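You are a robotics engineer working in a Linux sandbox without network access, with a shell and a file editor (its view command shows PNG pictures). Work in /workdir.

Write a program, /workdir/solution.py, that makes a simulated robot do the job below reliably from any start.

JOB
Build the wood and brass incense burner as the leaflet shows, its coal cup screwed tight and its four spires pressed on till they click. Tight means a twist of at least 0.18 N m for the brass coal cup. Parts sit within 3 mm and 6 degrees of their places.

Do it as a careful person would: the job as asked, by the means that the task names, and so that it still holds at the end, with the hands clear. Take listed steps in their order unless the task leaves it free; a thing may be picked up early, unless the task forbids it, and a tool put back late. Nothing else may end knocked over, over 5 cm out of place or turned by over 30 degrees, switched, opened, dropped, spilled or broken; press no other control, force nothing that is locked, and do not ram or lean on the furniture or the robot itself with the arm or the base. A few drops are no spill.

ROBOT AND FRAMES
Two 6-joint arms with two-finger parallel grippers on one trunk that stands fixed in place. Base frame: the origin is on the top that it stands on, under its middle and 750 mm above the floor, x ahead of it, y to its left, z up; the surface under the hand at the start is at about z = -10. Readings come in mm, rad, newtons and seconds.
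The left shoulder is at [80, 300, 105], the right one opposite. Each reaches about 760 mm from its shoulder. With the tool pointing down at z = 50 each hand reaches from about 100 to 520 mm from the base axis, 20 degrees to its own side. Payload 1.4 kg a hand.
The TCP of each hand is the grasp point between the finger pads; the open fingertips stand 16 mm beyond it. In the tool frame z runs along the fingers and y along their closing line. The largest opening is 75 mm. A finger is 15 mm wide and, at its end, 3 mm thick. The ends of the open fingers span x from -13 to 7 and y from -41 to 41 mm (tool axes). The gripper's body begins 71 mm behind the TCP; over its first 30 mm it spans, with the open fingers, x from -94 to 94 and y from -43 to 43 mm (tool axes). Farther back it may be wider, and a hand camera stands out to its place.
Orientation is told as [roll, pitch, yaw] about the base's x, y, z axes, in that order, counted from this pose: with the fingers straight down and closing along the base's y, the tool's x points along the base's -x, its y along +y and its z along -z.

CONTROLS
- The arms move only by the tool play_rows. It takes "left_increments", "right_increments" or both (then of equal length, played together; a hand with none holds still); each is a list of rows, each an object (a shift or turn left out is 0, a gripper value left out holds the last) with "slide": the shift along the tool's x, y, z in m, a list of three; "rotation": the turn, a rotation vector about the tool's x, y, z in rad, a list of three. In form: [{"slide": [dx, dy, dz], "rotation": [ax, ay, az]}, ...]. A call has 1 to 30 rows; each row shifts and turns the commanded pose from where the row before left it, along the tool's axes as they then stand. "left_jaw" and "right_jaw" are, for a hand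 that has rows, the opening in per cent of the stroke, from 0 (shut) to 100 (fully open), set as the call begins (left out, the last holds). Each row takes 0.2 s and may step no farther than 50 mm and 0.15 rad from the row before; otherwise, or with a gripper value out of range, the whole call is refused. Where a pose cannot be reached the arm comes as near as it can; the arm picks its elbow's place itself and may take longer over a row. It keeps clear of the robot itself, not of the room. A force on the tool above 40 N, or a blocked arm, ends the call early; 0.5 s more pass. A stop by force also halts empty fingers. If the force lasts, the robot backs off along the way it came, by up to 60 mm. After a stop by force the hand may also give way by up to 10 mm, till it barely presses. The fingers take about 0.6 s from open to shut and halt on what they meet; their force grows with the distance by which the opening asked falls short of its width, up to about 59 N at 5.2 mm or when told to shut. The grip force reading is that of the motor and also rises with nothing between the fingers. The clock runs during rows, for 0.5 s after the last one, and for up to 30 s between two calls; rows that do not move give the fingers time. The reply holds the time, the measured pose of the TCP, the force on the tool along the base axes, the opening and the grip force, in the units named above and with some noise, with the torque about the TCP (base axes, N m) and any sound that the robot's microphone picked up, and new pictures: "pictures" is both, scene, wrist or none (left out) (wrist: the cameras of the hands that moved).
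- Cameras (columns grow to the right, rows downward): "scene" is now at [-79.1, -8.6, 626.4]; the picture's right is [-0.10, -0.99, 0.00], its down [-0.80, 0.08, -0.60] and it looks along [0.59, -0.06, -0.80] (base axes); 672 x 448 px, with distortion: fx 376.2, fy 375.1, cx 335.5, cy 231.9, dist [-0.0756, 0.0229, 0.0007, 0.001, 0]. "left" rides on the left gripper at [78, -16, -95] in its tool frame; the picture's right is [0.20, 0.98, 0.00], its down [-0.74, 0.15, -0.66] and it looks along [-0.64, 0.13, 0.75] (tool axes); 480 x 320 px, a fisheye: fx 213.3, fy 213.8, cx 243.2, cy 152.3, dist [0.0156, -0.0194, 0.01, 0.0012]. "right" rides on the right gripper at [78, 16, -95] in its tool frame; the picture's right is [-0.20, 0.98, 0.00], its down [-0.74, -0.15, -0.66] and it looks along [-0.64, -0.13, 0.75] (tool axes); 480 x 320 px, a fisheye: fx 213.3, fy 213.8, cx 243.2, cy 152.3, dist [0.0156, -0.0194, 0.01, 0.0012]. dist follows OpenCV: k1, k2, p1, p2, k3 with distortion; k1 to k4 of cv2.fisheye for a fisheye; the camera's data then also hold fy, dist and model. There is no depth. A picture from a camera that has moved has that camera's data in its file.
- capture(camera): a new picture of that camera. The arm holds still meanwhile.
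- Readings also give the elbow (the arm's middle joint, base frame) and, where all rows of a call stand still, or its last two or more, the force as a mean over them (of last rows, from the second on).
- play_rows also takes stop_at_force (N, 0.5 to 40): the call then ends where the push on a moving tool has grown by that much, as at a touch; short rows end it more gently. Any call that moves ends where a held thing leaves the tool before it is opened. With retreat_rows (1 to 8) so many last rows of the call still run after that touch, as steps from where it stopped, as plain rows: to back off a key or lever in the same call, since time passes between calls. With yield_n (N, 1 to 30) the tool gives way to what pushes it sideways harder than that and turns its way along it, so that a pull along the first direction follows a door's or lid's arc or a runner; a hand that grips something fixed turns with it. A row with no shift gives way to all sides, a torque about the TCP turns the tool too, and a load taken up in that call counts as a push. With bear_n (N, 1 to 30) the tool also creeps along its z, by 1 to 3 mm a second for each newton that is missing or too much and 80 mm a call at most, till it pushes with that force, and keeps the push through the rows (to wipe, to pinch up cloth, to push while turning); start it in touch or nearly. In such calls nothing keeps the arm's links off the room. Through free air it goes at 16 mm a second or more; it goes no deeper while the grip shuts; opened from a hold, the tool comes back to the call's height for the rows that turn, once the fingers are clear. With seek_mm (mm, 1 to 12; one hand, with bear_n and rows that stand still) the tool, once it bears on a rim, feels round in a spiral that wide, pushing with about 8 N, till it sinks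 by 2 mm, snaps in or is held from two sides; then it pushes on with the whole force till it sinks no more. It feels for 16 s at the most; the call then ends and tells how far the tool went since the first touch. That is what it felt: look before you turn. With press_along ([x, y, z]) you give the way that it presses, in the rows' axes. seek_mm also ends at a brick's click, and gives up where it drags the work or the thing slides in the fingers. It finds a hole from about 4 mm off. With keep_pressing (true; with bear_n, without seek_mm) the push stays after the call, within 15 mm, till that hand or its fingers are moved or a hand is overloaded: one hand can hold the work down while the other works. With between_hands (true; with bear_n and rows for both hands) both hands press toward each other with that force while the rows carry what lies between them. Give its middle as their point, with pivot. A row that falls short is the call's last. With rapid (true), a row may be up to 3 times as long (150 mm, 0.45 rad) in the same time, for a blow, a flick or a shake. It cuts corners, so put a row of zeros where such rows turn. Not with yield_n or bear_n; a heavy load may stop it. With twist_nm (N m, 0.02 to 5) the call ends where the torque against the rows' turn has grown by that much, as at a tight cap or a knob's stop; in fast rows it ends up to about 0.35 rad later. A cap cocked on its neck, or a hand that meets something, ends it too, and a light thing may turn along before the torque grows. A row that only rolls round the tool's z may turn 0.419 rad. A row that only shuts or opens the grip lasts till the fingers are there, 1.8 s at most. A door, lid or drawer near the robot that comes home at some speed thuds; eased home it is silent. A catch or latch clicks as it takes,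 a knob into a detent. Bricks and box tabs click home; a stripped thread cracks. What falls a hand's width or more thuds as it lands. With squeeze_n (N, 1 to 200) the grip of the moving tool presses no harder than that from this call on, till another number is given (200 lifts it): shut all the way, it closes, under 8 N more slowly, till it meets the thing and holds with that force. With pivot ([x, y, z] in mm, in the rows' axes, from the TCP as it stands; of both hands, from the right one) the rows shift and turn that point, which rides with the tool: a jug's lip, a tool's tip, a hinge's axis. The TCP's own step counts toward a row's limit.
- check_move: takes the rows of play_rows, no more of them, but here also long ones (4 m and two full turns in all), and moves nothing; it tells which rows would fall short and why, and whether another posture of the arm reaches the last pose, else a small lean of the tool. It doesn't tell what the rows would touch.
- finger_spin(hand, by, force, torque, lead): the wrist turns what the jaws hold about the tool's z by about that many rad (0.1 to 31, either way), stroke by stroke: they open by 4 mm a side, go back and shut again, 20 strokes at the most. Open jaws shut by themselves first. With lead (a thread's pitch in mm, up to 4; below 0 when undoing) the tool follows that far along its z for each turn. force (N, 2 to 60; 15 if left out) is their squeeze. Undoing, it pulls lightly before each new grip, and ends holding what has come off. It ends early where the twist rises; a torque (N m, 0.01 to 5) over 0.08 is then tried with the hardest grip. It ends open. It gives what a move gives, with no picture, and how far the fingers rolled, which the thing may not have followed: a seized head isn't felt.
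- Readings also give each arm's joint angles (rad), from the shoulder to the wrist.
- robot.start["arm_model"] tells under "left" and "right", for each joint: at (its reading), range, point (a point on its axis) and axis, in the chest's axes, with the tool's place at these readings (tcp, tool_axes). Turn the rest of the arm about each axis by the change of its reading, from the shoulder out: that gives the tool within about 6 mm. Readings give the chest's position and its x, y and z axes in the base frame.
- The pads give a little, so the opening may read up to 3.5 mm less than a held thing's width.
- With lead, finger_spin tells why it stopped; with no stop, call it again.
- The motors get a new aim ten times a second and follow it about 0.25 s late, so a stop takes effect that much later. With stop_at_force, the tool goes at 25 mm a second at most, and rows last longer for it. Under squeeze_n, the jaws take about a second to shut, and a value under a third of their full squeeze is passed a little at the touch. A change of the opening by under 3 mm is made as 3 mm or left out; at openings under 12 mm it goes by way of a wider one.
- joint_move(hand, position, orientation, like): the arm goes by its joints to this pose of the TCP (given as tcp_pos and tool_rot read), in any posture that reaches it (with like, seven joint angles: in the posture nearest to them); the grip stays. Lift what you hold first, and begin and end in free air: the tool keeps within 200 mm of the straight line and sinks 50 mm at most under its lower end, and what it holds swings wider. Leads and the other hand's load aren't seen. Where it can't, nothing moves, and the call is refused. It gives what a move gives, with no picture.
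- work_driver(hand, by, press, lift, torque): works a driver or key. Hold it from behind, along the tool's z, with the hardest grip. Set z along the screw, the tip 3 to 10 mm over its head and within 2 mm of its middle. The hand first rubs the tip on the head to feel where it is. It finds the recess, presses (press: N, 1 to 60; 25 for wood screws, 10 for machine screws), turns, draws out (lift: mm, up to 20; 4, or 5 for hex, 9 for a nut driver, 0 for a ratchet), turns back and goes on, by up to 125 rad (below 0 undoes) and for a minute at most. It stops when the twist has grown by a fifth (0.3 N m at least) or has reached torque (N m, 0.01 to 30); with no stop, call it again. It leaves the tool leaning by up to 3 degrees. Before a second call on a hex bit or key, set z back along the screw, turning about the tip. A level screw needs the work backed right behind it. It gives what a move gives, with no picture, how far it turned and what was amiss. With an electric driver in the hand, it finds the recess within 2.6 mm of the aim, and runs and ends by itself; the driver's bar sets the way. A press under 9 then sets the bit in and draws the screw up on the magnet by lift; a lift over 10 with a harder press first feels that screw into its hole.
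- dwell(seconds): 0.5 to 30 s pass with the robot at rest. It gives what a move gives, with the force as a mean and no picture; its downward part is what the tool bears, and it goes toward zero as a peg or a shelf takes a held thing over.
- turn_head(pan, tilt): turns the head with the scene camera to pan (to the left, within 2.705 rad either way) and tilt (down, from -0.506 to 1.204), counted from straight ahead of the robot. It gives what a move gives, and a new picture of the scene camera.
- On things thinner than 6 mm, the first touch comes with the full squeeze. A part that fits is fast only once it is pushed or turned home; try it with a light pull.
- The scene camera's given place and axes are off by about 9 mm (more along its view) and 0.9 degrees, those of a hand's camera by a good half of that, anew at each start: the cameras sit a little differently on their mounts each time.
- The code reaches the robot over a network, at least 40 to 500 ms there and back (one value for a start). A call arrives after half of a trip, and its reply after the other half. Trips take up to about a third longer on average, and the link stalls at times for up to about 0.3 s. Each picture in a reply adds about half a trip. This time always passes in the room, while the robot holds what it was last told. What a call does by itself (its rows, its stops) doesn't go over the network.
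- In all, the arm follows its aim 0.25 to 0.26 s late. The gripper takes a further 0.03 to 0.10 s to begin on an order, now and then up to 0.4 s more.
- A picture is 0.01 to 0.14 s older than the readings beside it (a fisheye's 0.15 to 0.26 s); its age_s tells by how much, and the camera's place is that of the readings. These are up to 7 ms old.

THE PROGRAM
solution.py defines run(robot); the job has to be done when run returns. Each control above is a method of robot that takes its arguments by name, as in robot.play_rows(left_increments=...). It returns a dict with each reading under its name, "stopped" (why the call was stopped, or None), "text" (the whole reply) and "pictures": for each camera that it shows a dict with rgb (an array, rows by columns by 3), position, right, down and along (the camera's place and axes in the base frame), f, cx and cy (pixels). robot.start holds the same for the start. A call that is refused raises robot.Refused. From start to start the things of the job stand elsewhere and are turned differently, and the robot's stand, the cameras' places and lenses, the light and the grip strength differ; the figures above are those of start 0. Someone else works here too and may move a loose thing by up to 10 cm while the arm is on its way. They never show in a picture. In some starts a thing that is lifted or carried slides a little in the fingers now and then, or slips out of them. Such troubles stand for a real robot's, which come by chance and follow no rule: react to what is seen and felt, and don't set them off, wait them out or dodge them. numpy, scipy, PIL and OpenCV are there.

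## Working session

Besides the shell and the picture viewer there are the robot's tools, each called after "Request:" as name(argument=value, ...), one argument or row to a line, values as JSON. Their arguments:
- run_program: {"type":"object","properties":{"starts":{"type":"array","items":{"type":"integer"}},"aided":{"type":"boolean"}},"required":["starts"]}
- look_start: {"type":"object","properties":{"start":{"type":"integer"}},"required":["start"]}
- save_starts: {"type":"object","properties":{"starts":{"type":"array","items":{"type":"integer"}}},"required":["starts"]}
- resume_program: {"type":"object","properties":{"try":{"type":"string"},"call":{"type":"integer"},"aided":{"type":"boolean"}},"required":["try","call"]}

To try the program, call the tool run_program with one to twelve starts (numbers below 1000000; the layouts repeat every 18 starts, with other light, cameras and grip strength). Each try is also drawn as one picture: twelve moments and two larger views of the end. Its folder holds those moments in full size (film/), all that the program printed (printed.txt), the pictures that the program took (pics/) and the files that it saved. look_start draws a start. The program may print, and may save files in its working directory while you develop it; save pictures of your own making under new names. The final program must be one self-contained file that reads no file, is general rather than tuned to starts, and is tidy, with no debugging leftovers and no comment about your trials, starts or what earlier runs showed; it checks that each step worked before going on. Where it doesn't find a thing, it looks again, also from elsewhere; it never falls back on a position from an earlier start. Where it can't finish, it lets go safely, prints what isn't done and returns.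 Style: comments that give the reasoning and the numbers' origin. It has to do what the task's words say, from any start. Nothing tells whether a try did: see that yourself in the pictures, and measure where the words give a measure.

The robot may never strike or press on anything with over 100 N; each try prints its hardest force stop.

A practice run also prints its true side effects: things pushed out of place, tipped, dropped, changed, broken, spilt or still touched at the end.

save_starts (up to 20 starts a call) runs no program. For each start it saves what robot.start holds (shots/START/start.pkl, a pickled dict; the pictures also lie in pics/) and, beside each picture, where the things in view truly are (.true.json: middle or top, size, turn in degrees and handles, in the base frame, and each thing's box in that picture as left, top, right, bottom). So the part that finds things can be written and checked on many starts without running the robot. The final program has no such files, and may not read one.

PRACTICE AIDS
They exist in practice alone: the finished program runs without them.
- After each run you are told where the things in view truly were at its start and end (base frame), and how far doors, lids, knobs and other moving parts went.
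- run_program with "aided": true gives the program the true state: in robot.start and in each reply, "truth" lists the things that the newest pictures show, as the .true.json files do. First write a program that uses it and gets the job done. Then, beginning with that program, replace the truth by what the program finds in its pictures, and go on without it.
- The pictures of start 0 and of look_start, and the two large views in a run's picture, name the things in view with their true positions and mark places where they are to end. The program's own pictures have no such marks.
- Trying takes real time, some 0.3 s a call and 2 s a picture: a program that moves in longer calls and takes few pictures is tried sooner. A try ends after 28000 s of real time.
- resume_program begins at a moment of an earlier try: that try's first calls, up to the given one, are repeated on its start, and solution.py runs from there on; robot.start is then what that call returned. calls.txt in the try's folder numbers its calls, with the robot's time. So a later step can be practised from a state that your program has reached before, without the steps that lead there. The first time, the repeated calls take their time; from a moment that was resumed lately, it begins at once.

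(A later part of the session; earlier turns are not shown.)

View /workdir/runs/088_start311/film.png

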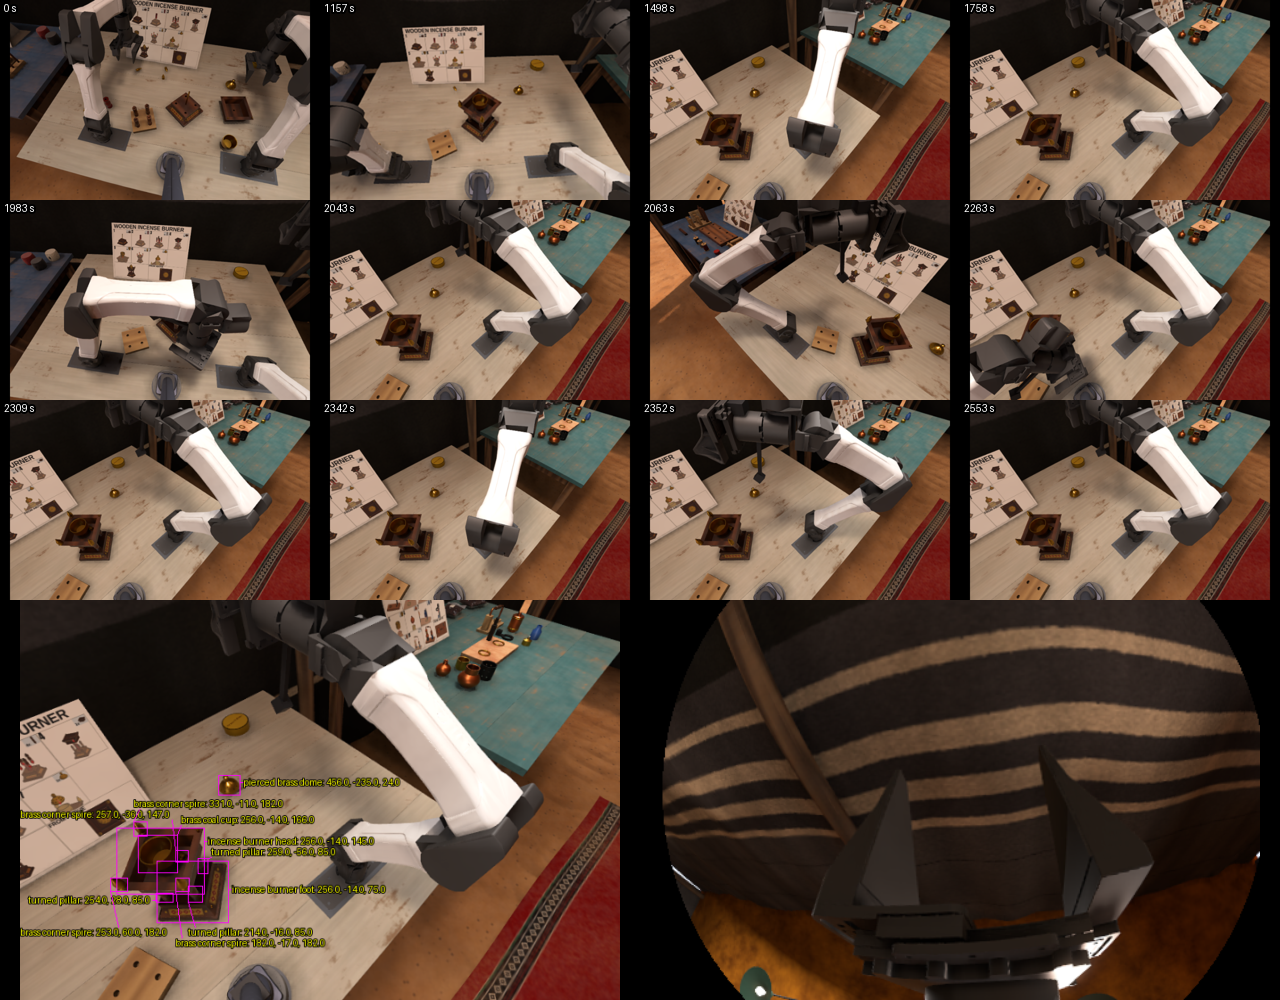

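```bash
cd /workdir && cp solution.py /tmp/final_088.py && ls runs/088_start311 && ls runs/088_start311/pics | wc -l && wc -l src/*.py && cat dev/mk.sh dev/rs.sh dev/lg.sh dev/sx.sh; cat dev/mo.py
```

```text
calls.txt
film
film.png
pics
printed.txt
solution.py
576
   112 src/a_geometry.py
   200 src/b_shapes.py
   142 src/c_parts.py
   252 src/d_vision.py
   158 src/e_arm.py
   209 src/f_belief.py
   151 src/g_hand.py
   246 src/h_world.py
   162 src/i_search.py
   230 src/j_plan.py
   146 src/k_survey.py
   474 src/l_job.py
  2482 total
#!/bin/bash
cd /workdir; cat src/*.py dev/wrap.py $1 > solution.py; python3 -m py_compile solution.py
#!/bin/bash
# rs.sh run call: build solution.py for resuming
cd /workdir; d=$(basename runs/$1*); cat src/*.py dev/wrap.py $3 | sed "s#runs/CK#runs/$d/ck_$2.pkl#" > solution.py; python3 -m py_compile solution.py; ls runs/$d/ck_$2.pkl
#!/bin/bash
# short log: lg.sh run from to
cd /workdir; awk -v a=${2:-0} -v b=${3:-99999} '$1>=a && $1<=b' runs/$1*/log.txt | grep -v -E "${4:-^[0-9]+ [0-9]+s (n|x|reach|left|right) }" | cut -c1-${5:-190}
#!/bin/bash
# only the unusual moves of runs
cd /workdir; dev/sm.sh $1 | python3 -c "
import sys,re
for r in sys.stdin.read().split('== runs/')[1:]:
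    n,b=r.split('\n',1);b=re.sub(r'\s+',' ',b);b=re.sub(r'!(left|right) hand out of reach, a?','!',b).replace(' the ',' ')
    o=[]
    for m in b.split('|')[1:]:
        u=[float(x) for x in re.findall(r' u([\d.]+)/',m)]
        if '**' in m or len(re.findall(r' h-?\d',m))>1 or len(u)>2 or u and max(u)>1.3: o.append(re.sub(r'; the commanded[^*]*|\d+ \d+s END.*','',m).strip())
    print(n[9:],'|'.join(o)[:${2:-900}])
"
import cv2,numpy as np,sys,glob
# mo.py cols width run:n,n run:n,n -> v/a.png
cols,w=int(sys.argv[1]),int(sys.argv[2]);ims=[]
for a in sys.argv[3:]:
    r,ns=a.split(':')
    for n in ns.split(','):
        f=glob.glob(f'/workdir/runs/{r}/pics/{int(n):03d}_*.png')[0]
        im=(255*(cv2.imread(f)/255.)**0.7).astype(np.uint8)
        if 'scene' not in f: im=im[::-1,::-1]
        im=cv2.resize(im,(w,w*2//3));cv2.putText(im,f'{r[-3:]} {n}',(5,18),0,0.55,(0,255,255),2);ims.append(im)
while len(ims)%cols: ims.append(0*ims[0])
cv2.imwrite('/workdir/v/a.png',np.vstack([np.hstack(ims[i:i+cols]) for i in range(0,len(ims),cols)]))
```

```bash
cd /workdir && grep -n -i -E "blocked|stopp" runs/088_start311/calls.txt | head; head -5 runs/088_start311/calls.txt; sed -n 600,800p runs/088_start311/calls.txt | cut -c1-110 | awk 'NR%1==0' | tr '\n' ';' | cut -c1-9000
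```

```text
1 2.9 s play_rows
2 7.3 s play_rows
3 8.6 s joint_move
4 10.7 s play_rows
5 15.1 s play_rows
600 1194.5 s play_rows;601 1196.1 s play_rows;602 1197.6 s play_rows;603 1199.0 s play_rows;604 1200.4 s play_rows;605 1202.0 s play_rows;606 1203.8 s play_rows;607 1205.3 s play_rows;608 1207.2 s play_rows;609 1208.9 s play_rows;610 1210.7 s play_rows;611 1212.4 s play_rows;612 1214.2 s play_rows;613 1216.6 s play_rows;614 1217.1 s capture;615 1222.8 s play_rows;616 1224.0 s joint_move;617 1228.7 s play_rows;618 1229.8 s joint_move;619 1230.3 s capture;620 1233.0 s play_rows;621 1233.5 s capture;622 1236.0 s play_rows;623 1236.4 s capture;624 1239.8 s play_rows;625 1241.6 s play_rows;626 1243.2 s play_rows;627 1244.7 s play_rows;628 1246.3 s play_rows;629 1248.0 s play_rows;630 1249.6 s play_rows;631 1251.1 s play_rows;632 1255.7 s play_rows;633 1257.4 s play_rows;634 1259.8 s play_rows;635 1260.2 s capture;636 1273.1 s play_rows;637 1274.3 s joint_move;638 1274.7 s capture;639 1277.1 s play_rows;640 1277.5 s capture;641 1279.9 s play_rows;642 1280.3 s capture;643 1283.7 s play_rows;644 1284.9 s play_rows;645 1286.0 s play_rows;646 1287.2 s play_rows;647 1288.3 s play_rows;648 1290.9 s play_rows;649 1293.1 s play_rows;650 1293.5 s capture;651 1303.3 s play_rows;652 1306.4 s play_rows;653 1307.6 s joint_move;654 1308.1 s capture;655 1309.8 s capture;656 1312.1 s play_rows;657 1313.5 s play_rows;658 1313.9 s capture;659 1316.5 s play_rows;660 1317.6 s play_rows;661 1318.8 s play_rows;662 1320.0 s play_rows;663 1321.1 s play_rows;664 1322.3 s play_rows;665 1323.9 s play_rows;666 1325.4 s play_rows;667 1327.0 s play_rows;668 1328.6 s play_rows;669 1330.2 s play_rows;670 1331.7 s play_rows;671 1333.3 s play_rows;672 1334.7 s play_rows;673 1336.2 s play_rows;674 1337.8 s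 play_rows;675 1339.1 s play_rows;676 1340.7 s play_rows;677 1342.2 s play_rows;678 1343.8 s play_rows;679 1345.3 s play_rows;680 1346.9 s play_rows;681 1348.5 s play_rows;682 1350.0 s play_rows;683 1351.5 s play_rows;684 1353.1 s play_rows;685 1355.1 s play_rows;686 1356.9 s play_rows;687 1359.2 s play_rows;688 1359.7 s capture;689 1361.4 s capture;690 1364.5 s play_rows;691 1371.9 s play_rows;692 1374.2 s play_rows;693 1375.3 s joint_move;694 1375.7 s capture;695 1379.0 s play_rows;696 1379.4 s capture;697 1382.5 s play_rows;698 1382.9 s capture;699 1385.3 s play_rows;700 1386.5 s play_rows;701 1389.1 s play_rows;702 1391.2 s play_rows;703 1393.4 s play_rows;704 1395.5 s play_rows;705 1396.7 s joint_move;706 1397.1 s capture;707 1400.4 s play_rows;708 1401.1 s capture;709 1404.1 s play_rows;710 1404.5 s capture;711 1407.0 s play_rows;712 1409.7 s play_rows;713 1411.9 s play_rows;714 1414.0 s play_rows;715 1414.5 s capture;716 1416.6 s capture;717 1425.2 s play_rows;718 1426.6 s play_rows;719 1427.8 s joint_move;720 1428.3 s capture;721 1436.8 s play_rows;722 1438.7 s play_rows;723 1439.9 s joint_move;724 1444.9 s play_rows;725 1446.1 s joint_move;726 1446.6 s capture;727 1453.0 s play_rows;728 1454.1 s joint_move;729 1455.5 s turn_head;730 1456.2 s capture;731 1459.8 s turn_head;732 1460.5 s capture;733 1464.7 s turn_head;734 1465.3 s capture;735 1470.5 s play_rows;736 1471.7 s joint_move;737 1474.1 s turn_head;738 1474.8 s capture;739 1481.9 s play_rows;740 1483.1 s joint_move;741 1484.5 s turn_head;742 1485.2 s capture;743 1489.8 s play_rows;744 1490.9 s joint_move;745 1494.5 s play_rows;746 1495.7 s joint_move;747 1498.1 s turn_head;748 1498.8 s capture;749 1505.9 s play_rows;750 1507.0 s joint_move;751 1508.5 s turn_head;752 1509.1 s capture;753 1513.9 s play_rows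;754 1515.0 s joint_move;755 1521.2 s play_rows;756 1521.6 s capture;757 1530.6 s play_rows;758 1532.6 s play_rows;759 1533.0 s capture;760 1540.8 s play_rows;761 1543.2 s play_rows;762 1544.3 s joint_move;763 1551.7 s play_rows;764 1553.4 s play_rows;765 1554.6 s joint_move;766 1555.0 s capture;767 1563.3 s play_rows;768 1564.4 s play_rows;769 1565.6 s joint_move;770 1570.9 s play_rows;771 1571.3 s capture;772 1577.3 s play_rows;773 1578.4 s joint_move;774 1578.9 s capture;775 1582.4 s play_rows;776 1583.5 s joint_move;777 1584.0 s capture;778 1591.3 s play_rows;779 1593.3 s play_rows;780 1594.4 s joint_move;781 1601.4 s play_rows;782 1603.3 s play_rows;783 1603.8 s capture;784 1612.4 s play_rows;785 1613.8 s play_rows;786 1614.2 s capture;787 1621.5 s play_rows;788 1622.6 s joint_move;789 1629.8 s play_rows;790 1630.9 s joint_move;791 1631.3 s capture;792 1640.2 s play_rows;793 1641.4 s joint_move;794 1648.5 s play_rows;795 1650.2 s play_rows;796 1650.7 s capture;797 1654.5 s play_rows;798 1655.6 s joint_move;799 1656.1 s capture;800 1659.8 s play_rows;
```

```bash
cd /workdir && cat src/l_job.py
```

```text
# --------------------------------------------------------------------------------------
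# The job.
# --------------------------------------------------------------------------------------

# Where a part is tried in turn, in mm along and across the camera's view, if it does not go
# in. The fits forgive 1.5 mm or more, and distance is what a picture tells least well.
PECKS = [(0, 0), (0, 0), (2, 0), (-2, 0), (0, 2), (0, -2), (4, 0), (-4, 0)]
# The mean of three twist readings, in N mm, at which the cup is tight. Friction alone reads up
# to 150, which leaves twice the 180 that are asked; the thread bears 850 and more.
TIGHT = 500


class Job(Survey):

    def take(self, way):
        """Close a hand on a thing in the way that was planned, looking as it comes nearer."""
        hand, thing = way.hand, way.thing
        if norm(way.end[:3, 3] - thing.pose[:3, 3]) > 1:
            thing.restate(thing.kind.reversal)
        hold = inverse(thing.pose) @ way.tool
        self.travel(hand, hand.posture(backed(way.tool, 50)), wide(thing.kind, hold))
        for distance in (20, 0, None):
            # Brass may melt into what it mirrors. In a seat, or this near, it is felt for.
            seen = self.look(hand, self.around(thing.middle, 110))
            if not any(map(thing.rides_on, seen)) and distance is not None:
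                self.miss(thing.root)
            tool = thing.pose @ hold
            if (np.isinf(takings(self, hand, thing, hold, tool[None], 0)[0])
                    or norm(motion(way.tool, tool)[3:]) > 35 * DEG):
                raise Mishap(f'the {thing.kind.name} needs another grip')
            if distance is not None:
                hand.nudge(backed(tool, distance), still=1)
        thing.upset = True
        hand.reach(tool, hand.tip(), (1.2, 1.2, 2))
        self.grasp(hand, thing)

    def shove(self, thing):
        """Push a thing away from whatever keeps the fingers from getting round it."""
        way, place = way_to_shove(self, thing), thing.middle
        if not way.hand:
            return
        hand = way.hand
        self.travel(hand, hand.posture(backed(way.tool, 50)), 30)
        for _ in range(2):
            if thing not in self.look(hand, self.around(thing.middle, 110)):
                self.miss(thing)
            start, end = shifted(np.array([way.tool, way.end]), thing.middle - place)
            hand.nudge(backed(start, 20), still=1)
        hand.move(opening=0, still=5)
        hand.reach(start, hand.tip(), (2, 2, 2))
        for share in np.linspace(0, 1, 9)[1:]:  # slowly, so that it does not roll far
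            if norm(hand.push()[:3]) < 4:
                hand.nudge(between(start, end, share), step=2)
        thing.upset = True

    def set_out(self, foot):
        """If there is no room to build where the foot stands, carry it aside. It stays 6 mm over
        the table, so that it can be let go whatever happens."""
        way = way_to_set_out(self, foot)
        if not way.hand:
            return
        self.take(way)
        hand, (seat,) = way.hand, way.goal.seats
        ends = np.array([hand.tool.pose, self.table.pose @ seat @ inverse(foot.local)])
        try:
            for share in [0, *np.linspace(0, 1, 7)]:
                hand.nudge(between(*shifted(ends, 6 * UP), share), step=3)
            self.lower(hand, way.goal, seat)
        finally:
            self.release(hand, self.table)
            foot.lose()  # all else is placed by it, so it is measured afresh

    def miss(self, thing):
        """A close look has not shown a thing. From afar, cup and dome may have been mixed up."""
        if thing.kind is CUP and thing.parent is self.table:
            self.all(DOME)[0].lose()
        thing.misses.append(thing.middle)
        thing.lose()
        raise Mishap(f'the {thing.kind.name} is not where it was')

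    def grasp(self, hand, thing):
        kind = thing.kind
        hand.move(opening=0, still=7)
        if not hand.holds(thing):
            if hand.opening < 5:
                self.miss(thing)
            raise Mishap(f'the fingers closed to {hand.opening} mm on the {kind.name}')
        hand.held, hand.origin = thing, Goal(kind, thing.parent, [thing.local])
        thing.attach(hand.tool)
        # Closing pushes a thing a little; later it may slide or swivel between the pads.
        thing.loosen(hand.slip([0.3, 2, 0.3], [2, 0.6, 2]))
        thing.slack = hand.slip([4, 0.4, 4], [1.5, 10, 1.5])
        # Pads that close on the sides of a round thing bring its axis midway between them.
        if kind is not HEAD and kind.span(inverse(thing.local)) == kind.width:
            self.belief.tie(hand.tool, thing, lambda held: np.array(
                [apply(held, UP * kind.hold)[1] / 0.3, held[1, 2] / (0.7 * DEG)]))

    def lift(self, hand, goal):
        """Raise the held thing straight up, till it is off any peg of its goal."""
        places = (goal.base.sees(hand.held) - goal.seats)[:, :3, 3]
        rises = [goal.travel + 12 - z for *aside, z in places if norm(aside) < 12]
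        for left in np.arange(max(rises, default=25), 0, -30):
            higher = shifted(hand.tool.pose, min(left, 30) * UP)
            if (not rises and hand.origin.base is self.table
                    and hand.leeway(hand.posture(higher), hand.opening) < 5):
                higher = max(higher, backed(hand.tool.pose, 35),  # under a shoulder, back out
                             key=lambda tool: hand.leeway(hand.posture(tool), hand.opening))
            hand.nudge(higher, step=5, still=1)
        self.check_hold(hand)

    def check_hold(self, hand, others=()):
        """Look at the held thing, and at others with it. Returns those seen."""
        thing = hand.held
        if not hand.holds(thing):
            raise Mishap(f'the {thing.kind.name} has slipped')
        thing.loosen(hand.slip([0.12, 0.02, 0.2], [0.1, 0.5, 0.1]))
        return self.look(hand, [*others, thing])

    def place(self, hand, goal):
        """Carry the held thing to its best seat and let it down into it."""
        thing, base = hand.held, goal.base
        costs = puttings(self, hand, thing, inverse(thing.local), goal, 0)
        if np.isinf(costs.min()):
            raise Mishap(f'the {thing.kind.name} cannot reach its place as it is held')
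        seat = goal.seats[costs.argmin()]
        others = [each for each in self.around((base.pose @ seat)[:3, 3], 90) if each is not thing]

        def tool(aim, height):
            return base.pose @ shifted(aim, height * UP) @ inverse(thing.local)

        def height():
            return (base.sees(thing) - seat)[2, 3]

        self.travel(hand, hand.posture(tool(seat, goal.travel + 15)))
        # The scene camera adds the distances that the hand's camera cannot tell well.
        seen = self.check_hold(hand, others) + self.look(None, others + [thing])
        foot, = self.all(FOOT)
        if base is not self.table and not any(  # the cup does not tell how the burner is turned
                other.rides_on(foot) and other.kind is not CUP for other in seen):
            self.miss(foot)
        hand.reach(tool(seat, goal.travel + 8), hand.tip(), (1.5, 1.5, 2.5))
        self.check_hold(hand, others)
        # A thing is in once it is nearer to its seat than to the lowest rim that could stop it.
        rim, rims = goal.travel, [goal.travel] + [TENON] * (thing.kind is HEAD)
        sunk = (min(rim, TENON) + THREAD * (thing.kind is CUP)) / 2 + 0.5
        for along, across in PECKS:
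            if rim < goal.travel:  # the head is on the rod, and only its turn can be wrong
                aim = spun(seat, (along + across / 2) * 1.5 * DEG)
            else:
                view = seat[:3, 3] - base.sees(hand.camera)[:3, 3]
                aim = shifted(seat, turn(Z, bearing(view)) @ [along, across, 0])
            hand.reach(tool(aim, rim + 4), hand.tip(), (0.6, 0.6, 2))
            self.lower(hand, goal, aim)
            if height() > sunk - 2:
                thing.loosen(hand.slip([0.1, 0, 0.4], [0.15, 1.4, 0.15]))  # a knock swivels it
                self.check_hold(hand, others)
            if base is self.table:
                return
            if height() < -5 and not self.clicked():  # there is nothing under it
                self.miss(foot)
            if height() < sunk:  # that it went in tells its place better than the pictures do
                self.belief.tie(base, thing, lambda held: (held - seat)[:2, 3] / 0.8)
                if thing.kind is PILLAR:
                    self.straighten(hand, base, seat, others)
                return
            # That it stands on a rim tells its height, and so its distance from the camera.
            rim = min(rims, key=lambda level: abs(level - height()))
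            if abs(rim - height()) < 5:
                self.belief.tie(base, thing, lambda held: ((held - seat)[2:3, 3] - rim) / 0.6)
            hand.exert(shifted(hand.tool.pose, 4 * UP), hand.tip(), 0)
        raise Mishap(f'the {thing.kind.name} does not go into its place')

    def lower(self, hand, goal, aim):
        """Let the held thing down till it bears with 3 N, too little to move or tip anything."""
        thing = hand.held
        floor = 1.5 if thing.kind is PILLAR and goal.base is not self.table else -6
        for _ in range(40):
            *aside, height = (goal.base.sees(thing) - aim)[:3, 3]
            if -hand.push()[Z] > 3 or height < floor:
                break
            guided = height < goal.travel - 3  # once it is in, its hole knows best where it belongs
            step = np.clip(height - 4 - TENON * (thing.kind is HEAD), 3, 15) if guided else 2.5
            place = [*np.multiply(aside, 0.6 * guided), height - step]
            hand.nudge(goal.base.pose @ shifted(aim, place) @ inverse(thing.local), step / 3 + 0.3,
                       ease=0.5 * (guided or -hand.push()[Z] > 2))

    def straighten(self, hand, base, seat, others):
        """Stand the held pillar upright. At 1.5 degrees it jams in its socket, and would jump
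        out when let go."""
        pillar = hand.held
        slack, pillar.slack = pillar.slack, 0 * pillar.slack
        for _ in range(3):
            # With its end known to be in the socket, the pictures tell its lean by its top.
            pillar.loosen(hand.slip([0.1, 0, 0.4], [0.15, 1.4, 0.15]))
            base.loosen(base.level(0.3, 0.2))  # a push of 1.5 N slides the foot
            hand.linkage.loosen(hand.linkage.slack / 40)
            self.belief.tie(base, pillar, lambda held: (held - seat)[:2, 3] / 0.3)
            self.check_hold(hand, others)
            self.look(None, others + [pillar])  # a lean towards one camera shows in the other
            off = inverse(seat) @ base.sees(pillar)
            if lean(off) < 0.5 * DEG:
                break
            upright = base.pose @ spun(seat, bearing(off[:3, 0])) @ pose(max(off[2, 3], 1.5) * UP)
            hand.reach(upright @ inverse(pillar.local), 5 * UP, (0.4, 0.4, 2.5))
        pillar.slack = slack
        pillar.restate(pose(-max(off[2, 3], 0) * UP))  # it drops the last bit when it is let go

    def release(self, hand, parent):
        """Leave the held thing on what it now stands on. Tells whether it is then seen there."""
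        thing, hand.held = hand.held, None
        thing.attach(parent)
        thing.loosen(variances(1, 1.5))
        thing.slack = variances(4, 6) + thing.level(10, 8) * (parent is self.table)
        return self.let_go(hand, thing)

    def let_go(self, hand, thing):
        """Ease off, open the fingers and draw back. Tells whether the thing is then seen."""
        if norm(hand.push()[:3]) > 2.5:
            hand.exert(hand.tool.pose, hand.tip(), 0.5)
        hand.move(opening=wide(thing.kind, thing.sees(hand.tool)), still=3)
        hand.nudge(backed(hand.tool.pose, 45), still=1)
        near = self.around(thing.middle, 90)
        return thing in self.look(hand, near) or thing in self.look(None, near)

    def screw(self, hand, cup, hold):
        """Turn the cup down its thread, stroke by stroke, till it is tight."""
        head, foot, seat = cup.parent, cup.parent.parent, cup.local
        point, angle = inverse(hold)[:3, 3], 0
        twists = [0, 0, 200]  # it begins warily, for after a mishap the cup may be nearly tight
        height = np.clip(apply(cup.sees(hand.tool), point)[2], 0, THREAD)

        def tool(angles):
            return spun(head.pose @ seat, angles) @ pose(max(height, 0) * UP) @ hold

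        # A stroke goes as far as the arm can well go round the cup, half a turn at most.
        angles = np.arange(-18, 19) * 10 * DEG
        stages = [tool(angles), shifted(tool(angles), 8 * UP)]
        costs = awkwardness(self, hand, stages, cup, caution=0)
        runs = ndimage.label((costs < max(2.5, costs[18] + 1)) | (angles == 0))[0]
        low, high = angles[runs == runs[18]][[0, -1]]
        high = min(high, low + np.pi)
        for _ in range(int((THREAD / PITCH + 3) * 2 * np.pi / max(high - low, 0.5))):
            hand.move(opening=0, still=5)
            while angle > low + 2 * DEG and np.mean(twists) < TIGHT:
                step = min((5 if max(twists) > 150 else 18) * DEG, angle - low)
                angle, height = angle - step, height - PITCH * step / (2 * np.pi)
                # The foot stays put against 23 N mm for each newton of its weight and the push.
                hand.exert(tool(angle), point, np.clip(6 + max(twists) / 22, 10, 26))
                twists = twists[1:] + [hand.load[5]]
            # The wrist is unwound. To go back any farther would loosen the cup again.
            hand.exert(tool(angle + np.mean(twists) / STIFFNESS[5]), point, 0)
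            if np.mean(twists) >= TIGHT:
                if height > 1.5:
                    raise Mishap('the coal cup jams before it is down')
                cup.fitted = True
                return
            hand.move(opening=75, still=1)
            back = np.linspace(angle, high, int((high - angle) / 0.13) + 2)
            hand.move(hand.chain(hand.posture(tool(back)))[-1], still=1)
            foot.loosen(foot.level(1, 1.5))  # the burner creeps a little with each stroke
            if not (self.look(hand, [head, foot]) or self.look(None, [foot, head])):
                self.miss(foot)
            angle = high
            hand.reach(tool(angle), point, (1.5, 1.5, 2.5))
        raise Mishap('the coal cup does not come tight')

    def press(self, hand, spire, hold):
        """Press the spire down its pin, harder and harder, till it clicks."""
        point = inverse(hold)[:3, 3]
        for force in range(4, 35, 3):  # push fits take up to 25 N
            hand.exert(spire.pose @ hold, point, force)
            if self.clicked():
                break
        hand.exert(spire.pose @ hold, point, 2)

    def clicked(self):
        """Whether a spire has clicked home in this move, and has not popped off again."""
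        return max(self.heard.rfind('snap'), self.heard.rfind('click')) > self.heard.rfind('pop')

    def fasten(self, hand):
        """Screw or press on the held thing. It is let go whatever happens, for a pull on it
        might lift the whole burner."""
        (head,), (foot,), thing, hand.held = self.all(HEAD), self.all(FOOT), hand.held, None
        hold, place = thing.sees(hand.tool), head.sees(thing)
        seat = min(SEATS[thing.kind][1], key=lambda seat: norm((place - seat)[:3, 3]))
        self.seat(thing, head, spun(seat, bearing(place[:3, 0])))
        thing.slack *= 0
        try:
            try:
                (self.screw if thing.kind is CUP else self.press)(hand, thing, hold)
            finally:
                foot.loosen(foot.level(2, 2.5) if thing.kind is CUP else foot.level(0.5, 0.5))
                self.let_go(hand, thing)
        finally:  # a spire may go home as late as when the fingers open
            thing.fitted |= thing.kind is SPIRE and self.clicked()
        if not thing.fitted:
            raise Mishap('the spire does not click')

    def pin_for(self, spire, head, pins):
        """Where a spire that stands loosely on a pin is to be pressed on. Upright, it can reach
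        any pin, so it leaves its own to the lying ones if they could hardly reach another."""
        pins = sorted(pins, key=lambda pin: norm((head.sees(spire) - pin)[:3, 3]))
        lying = [other for other in self.all(SPIRE) if other.parent is self.table]
        spire.parent = None  # it is out of the way by then
        gains = [min([8] + [direct_way(self, other, Goal(SPIRE, head, [pin])).cost
                            for other in lying]) for pin in pins]
        spire.parent = head
        costs = [direct_way(self, spire, Goal(SPIRE, head, [pin])).cost for pin in pins]
        return pins[np.argmax(gains - 0.3 * np.array(costs) + 1.5 * np.eye(len(pins))[0])]

    def advance(self, kind):
        """Make the next move with the parts of one kind: into a seat, or else to a better spot."""
        (base,), seats = self.all(SEATS[kind][0]), SEATS[kind][1]
        left = [thing for thing in self.all(kind) if not thing.fitted]
        hand = next((hand for hand in self.hands if hand.held), None)
        left = [hand.held] if hand else [each for each in left if each.parent is base][:1] or left
        seats = self.vacant(left[0], base, seats)
        if kind is PILLAR:  # the far sockets first, while nothing stands before them
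            seats = [max(seats, key=lambda seat: norm((base.pose @ seat)[:2, 3]))]
        elif kind is SPIRE and left[0].parent is base:
            seats = [self.pin_for(left[0], base, seats)]
        goal = Goal(kind, base, seats)
        if not hand:
            self.heard = ''
            if kind in (CUP, SPIRE) and self.sits(left[0], base, seats[0], THREAD + 2):
                way = direct_way(self, left[0], goal)
                if not way.hand:
                    left[0].lose()
                    raise Mishap(f'no hand can reach the {kind.name}')
                self.take(way)
                return self.fasten(way.hand)
            # Dark wood on dark wood may fool the eye, so a pillar is always put in by hand.
            if kind in (SPINDLE, HEAD, DOME) and self.settled(left[0]):
                return
            way = plan(self, left, goal)
            if not way.hand or way.cost > 7 and self.setbacks % 3 == 2:
                thing = way.thing or left[0]
                if self.setbacks and thing.parent is self.table:
                    self.shove(thing)
                thing.lose()  # and if it has not moved, perhaps it was seen wrongly
                raise Mishap(f'no hand can bring the {kind.name} to its place')
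            self.take(way)
            hand = way.hand
            self.lift(hand, goal)
            goal = way.goal
        elif self.setbacks % 2 == 0:  # this grip has failed twice, so it is changed
            goal = self.refuge(hand)
        thing = hand.held
        self.place(hand, goal)
        if goal.base is base and kind in (CUP, SPIRE):
            # A level wrist or a straight arm is too soft to press with, so it is taken anew.
            if self.clicked() or lean(hand.tool.pose) > 128 * DEG and hand.linkage.angles[2] > 0.7:
                self.fasten(hand)
            else:
                self.release(hand, base)
        elif not self.release(hand, goal.base):
            self.miss(thing)
        elif goal.base is base and not self.settled(thing):
            raise Mishap(f'the {kind.name} does not sit right')

    def settled(self, thing):
        """Count a thing that needs no fastening as fitted if it sits in one of its seats."""
        kind, seats = SEATS[thing.kind]
        thing.fitted = any(self.sits(thing, *self.all(kind), seat, 2) for seat in seats)
        return thing.fitted

    def inspect(self):
        """Make sure that the pillars still stand, for one that jumps out may take others along."""
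        foot, = self.all(FOOT)
        verdicts = {thing: 0 for thing in self.stock if thing is foot or thing.fitted}
        for hand in self.close_views(foot):
            qualities = self.see_all(*self.picture(hand), {foot: 0, **verdicts})
            for thing in list(verdicts):
                # Where the foot itself does not fit, nothing on it can.
                if qualities[thing] is not None and (thing is foot or qualities[foot]):
                    verdicts[thing] += 1 if qualities[thing] else -1
                    if qualities[thing] > SURE:
                        del verdicts[thing]
            if not verdicts:
                return
        for thing, verdict in verdicts.items():
            if foot.known and verdict < 0:
                thing.lose()

    def sits(self, thing, base, seat, height):
        """Whether a thing is in a seat, with some margin to the 3 mm and 6 degrees allowed."""
        off = inverse(seat) @ base.sees(thing)
        return (thing.parent is base and norm(off[:2, 3]) < 2.5 and off[2, 3] < height
                and lean(off) < 4.5 * DEG)

    def refuge(self, hand):
        """Where to set the held thing down: back in the seat it came from, or on the table."""
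        thing, goals = hand.held, []
        spots = list(free_spots(self, thing))
        if spots:  # if it has slid up between the fingers, these meet the table first
            goals = [Goal(thing.kind, self.table, shifted(np.array(spots), drop * UP))
                     for drop in (0, 5, 12)]
        goals.insert(2 * (hand.origin.base is self.table), hand.origin)
        return min(goals, key=lambda goal: np.isinf(
            puttings(self, hand, thing, inverse(thing.local), goal, 0).min()))

    def disengage(self):
        """After a mishap, get the hands free of whatever they are at."""
        for hand in self.hands:
            hand.linkage.loosen(hand.linkage.slack)  # a wrong fit may have misled it
            thing = hand.held
            if thing and thing.kind is SPIRE and self.clicked():
                self.fasten(hand)
            elif thing and hand.holds(thing):
                kind, seats = SEATS[thing.kind]
                self.lift(hand, Goal(thing.kind, self.all(kind)[0], seats))
            elif not hand.parked():
                if thing:
                    thing.lose()
                hand.held = None
                hand.play(opening=hand.opening + 18, still=5)  # what has fallen comes to rest
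                if self.clearance(hand, hand.linkage.angles, hand.opening) < 15:
                    hand.nudge(backed(hand.tool.pose, 40), still=1)

    def left(self):
        """The parts that are not yet fitted, in the leaflet's order."""
        return [thing for kind in SEATS for thing in self.all(kind) if not thing.fitted]

    def build(self):
        self.take_stock()
        foot, = self.all(FOOT)
        for _ in range(90):  # about 16 moves are needed if all goes well
            left = self.left()
            if not left:
                return
            if self.setbacks > 13:
                break
            try:
                free = not any(hand.held for hand in self.hands)
                if free and left[0].kind in (PILLAR, HEAD):
                    self.find(foot)
                    self.inspect()
                for thing in [foot] + self.left():  # the later ones so as not to hit them
                    self.find(thing)
                bare = not any(pillar.parent is foot for pillar in self.all(PILLAR))
                if free and bare and self.setbacks < 5:
                    self.set_out(foot)
                    self.find(foot)
                self.advance(self.left()[0].kind)
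            except Mishap as mishap:
                print(f'Taking it up anew: {mishap}.')
                self.setbacks += 1
                with contextlib.suppress(Mishap):
                    self.disengage()
            if len(self.left()) < len(left):
                self.setbacks = 0
        raise Failure('too many moves have failed')

    def withdraw(self):
        """Set down what is still held, and take the hands away."""
        for hand in self.hands:
            with contextlib.suppress(Mishap):
                if hand.held:
                    goal = self.refuge(hand)
                    self.place(hand, goal)
                    self.release(hand, goal.base)
            with contextlib.suppress(Mishap):
                self.park(hand)


def run(robot):
    job = Job(robot)
    try:
        job.build()
        print('The incense burner is built.')
    except Failure as failure:
        left = [thing.kind.name for thing in job.left()]
        print(f'Giving up: {failure}. Not fitted: {", ".join(left)}.')
    job.withdraw()
```

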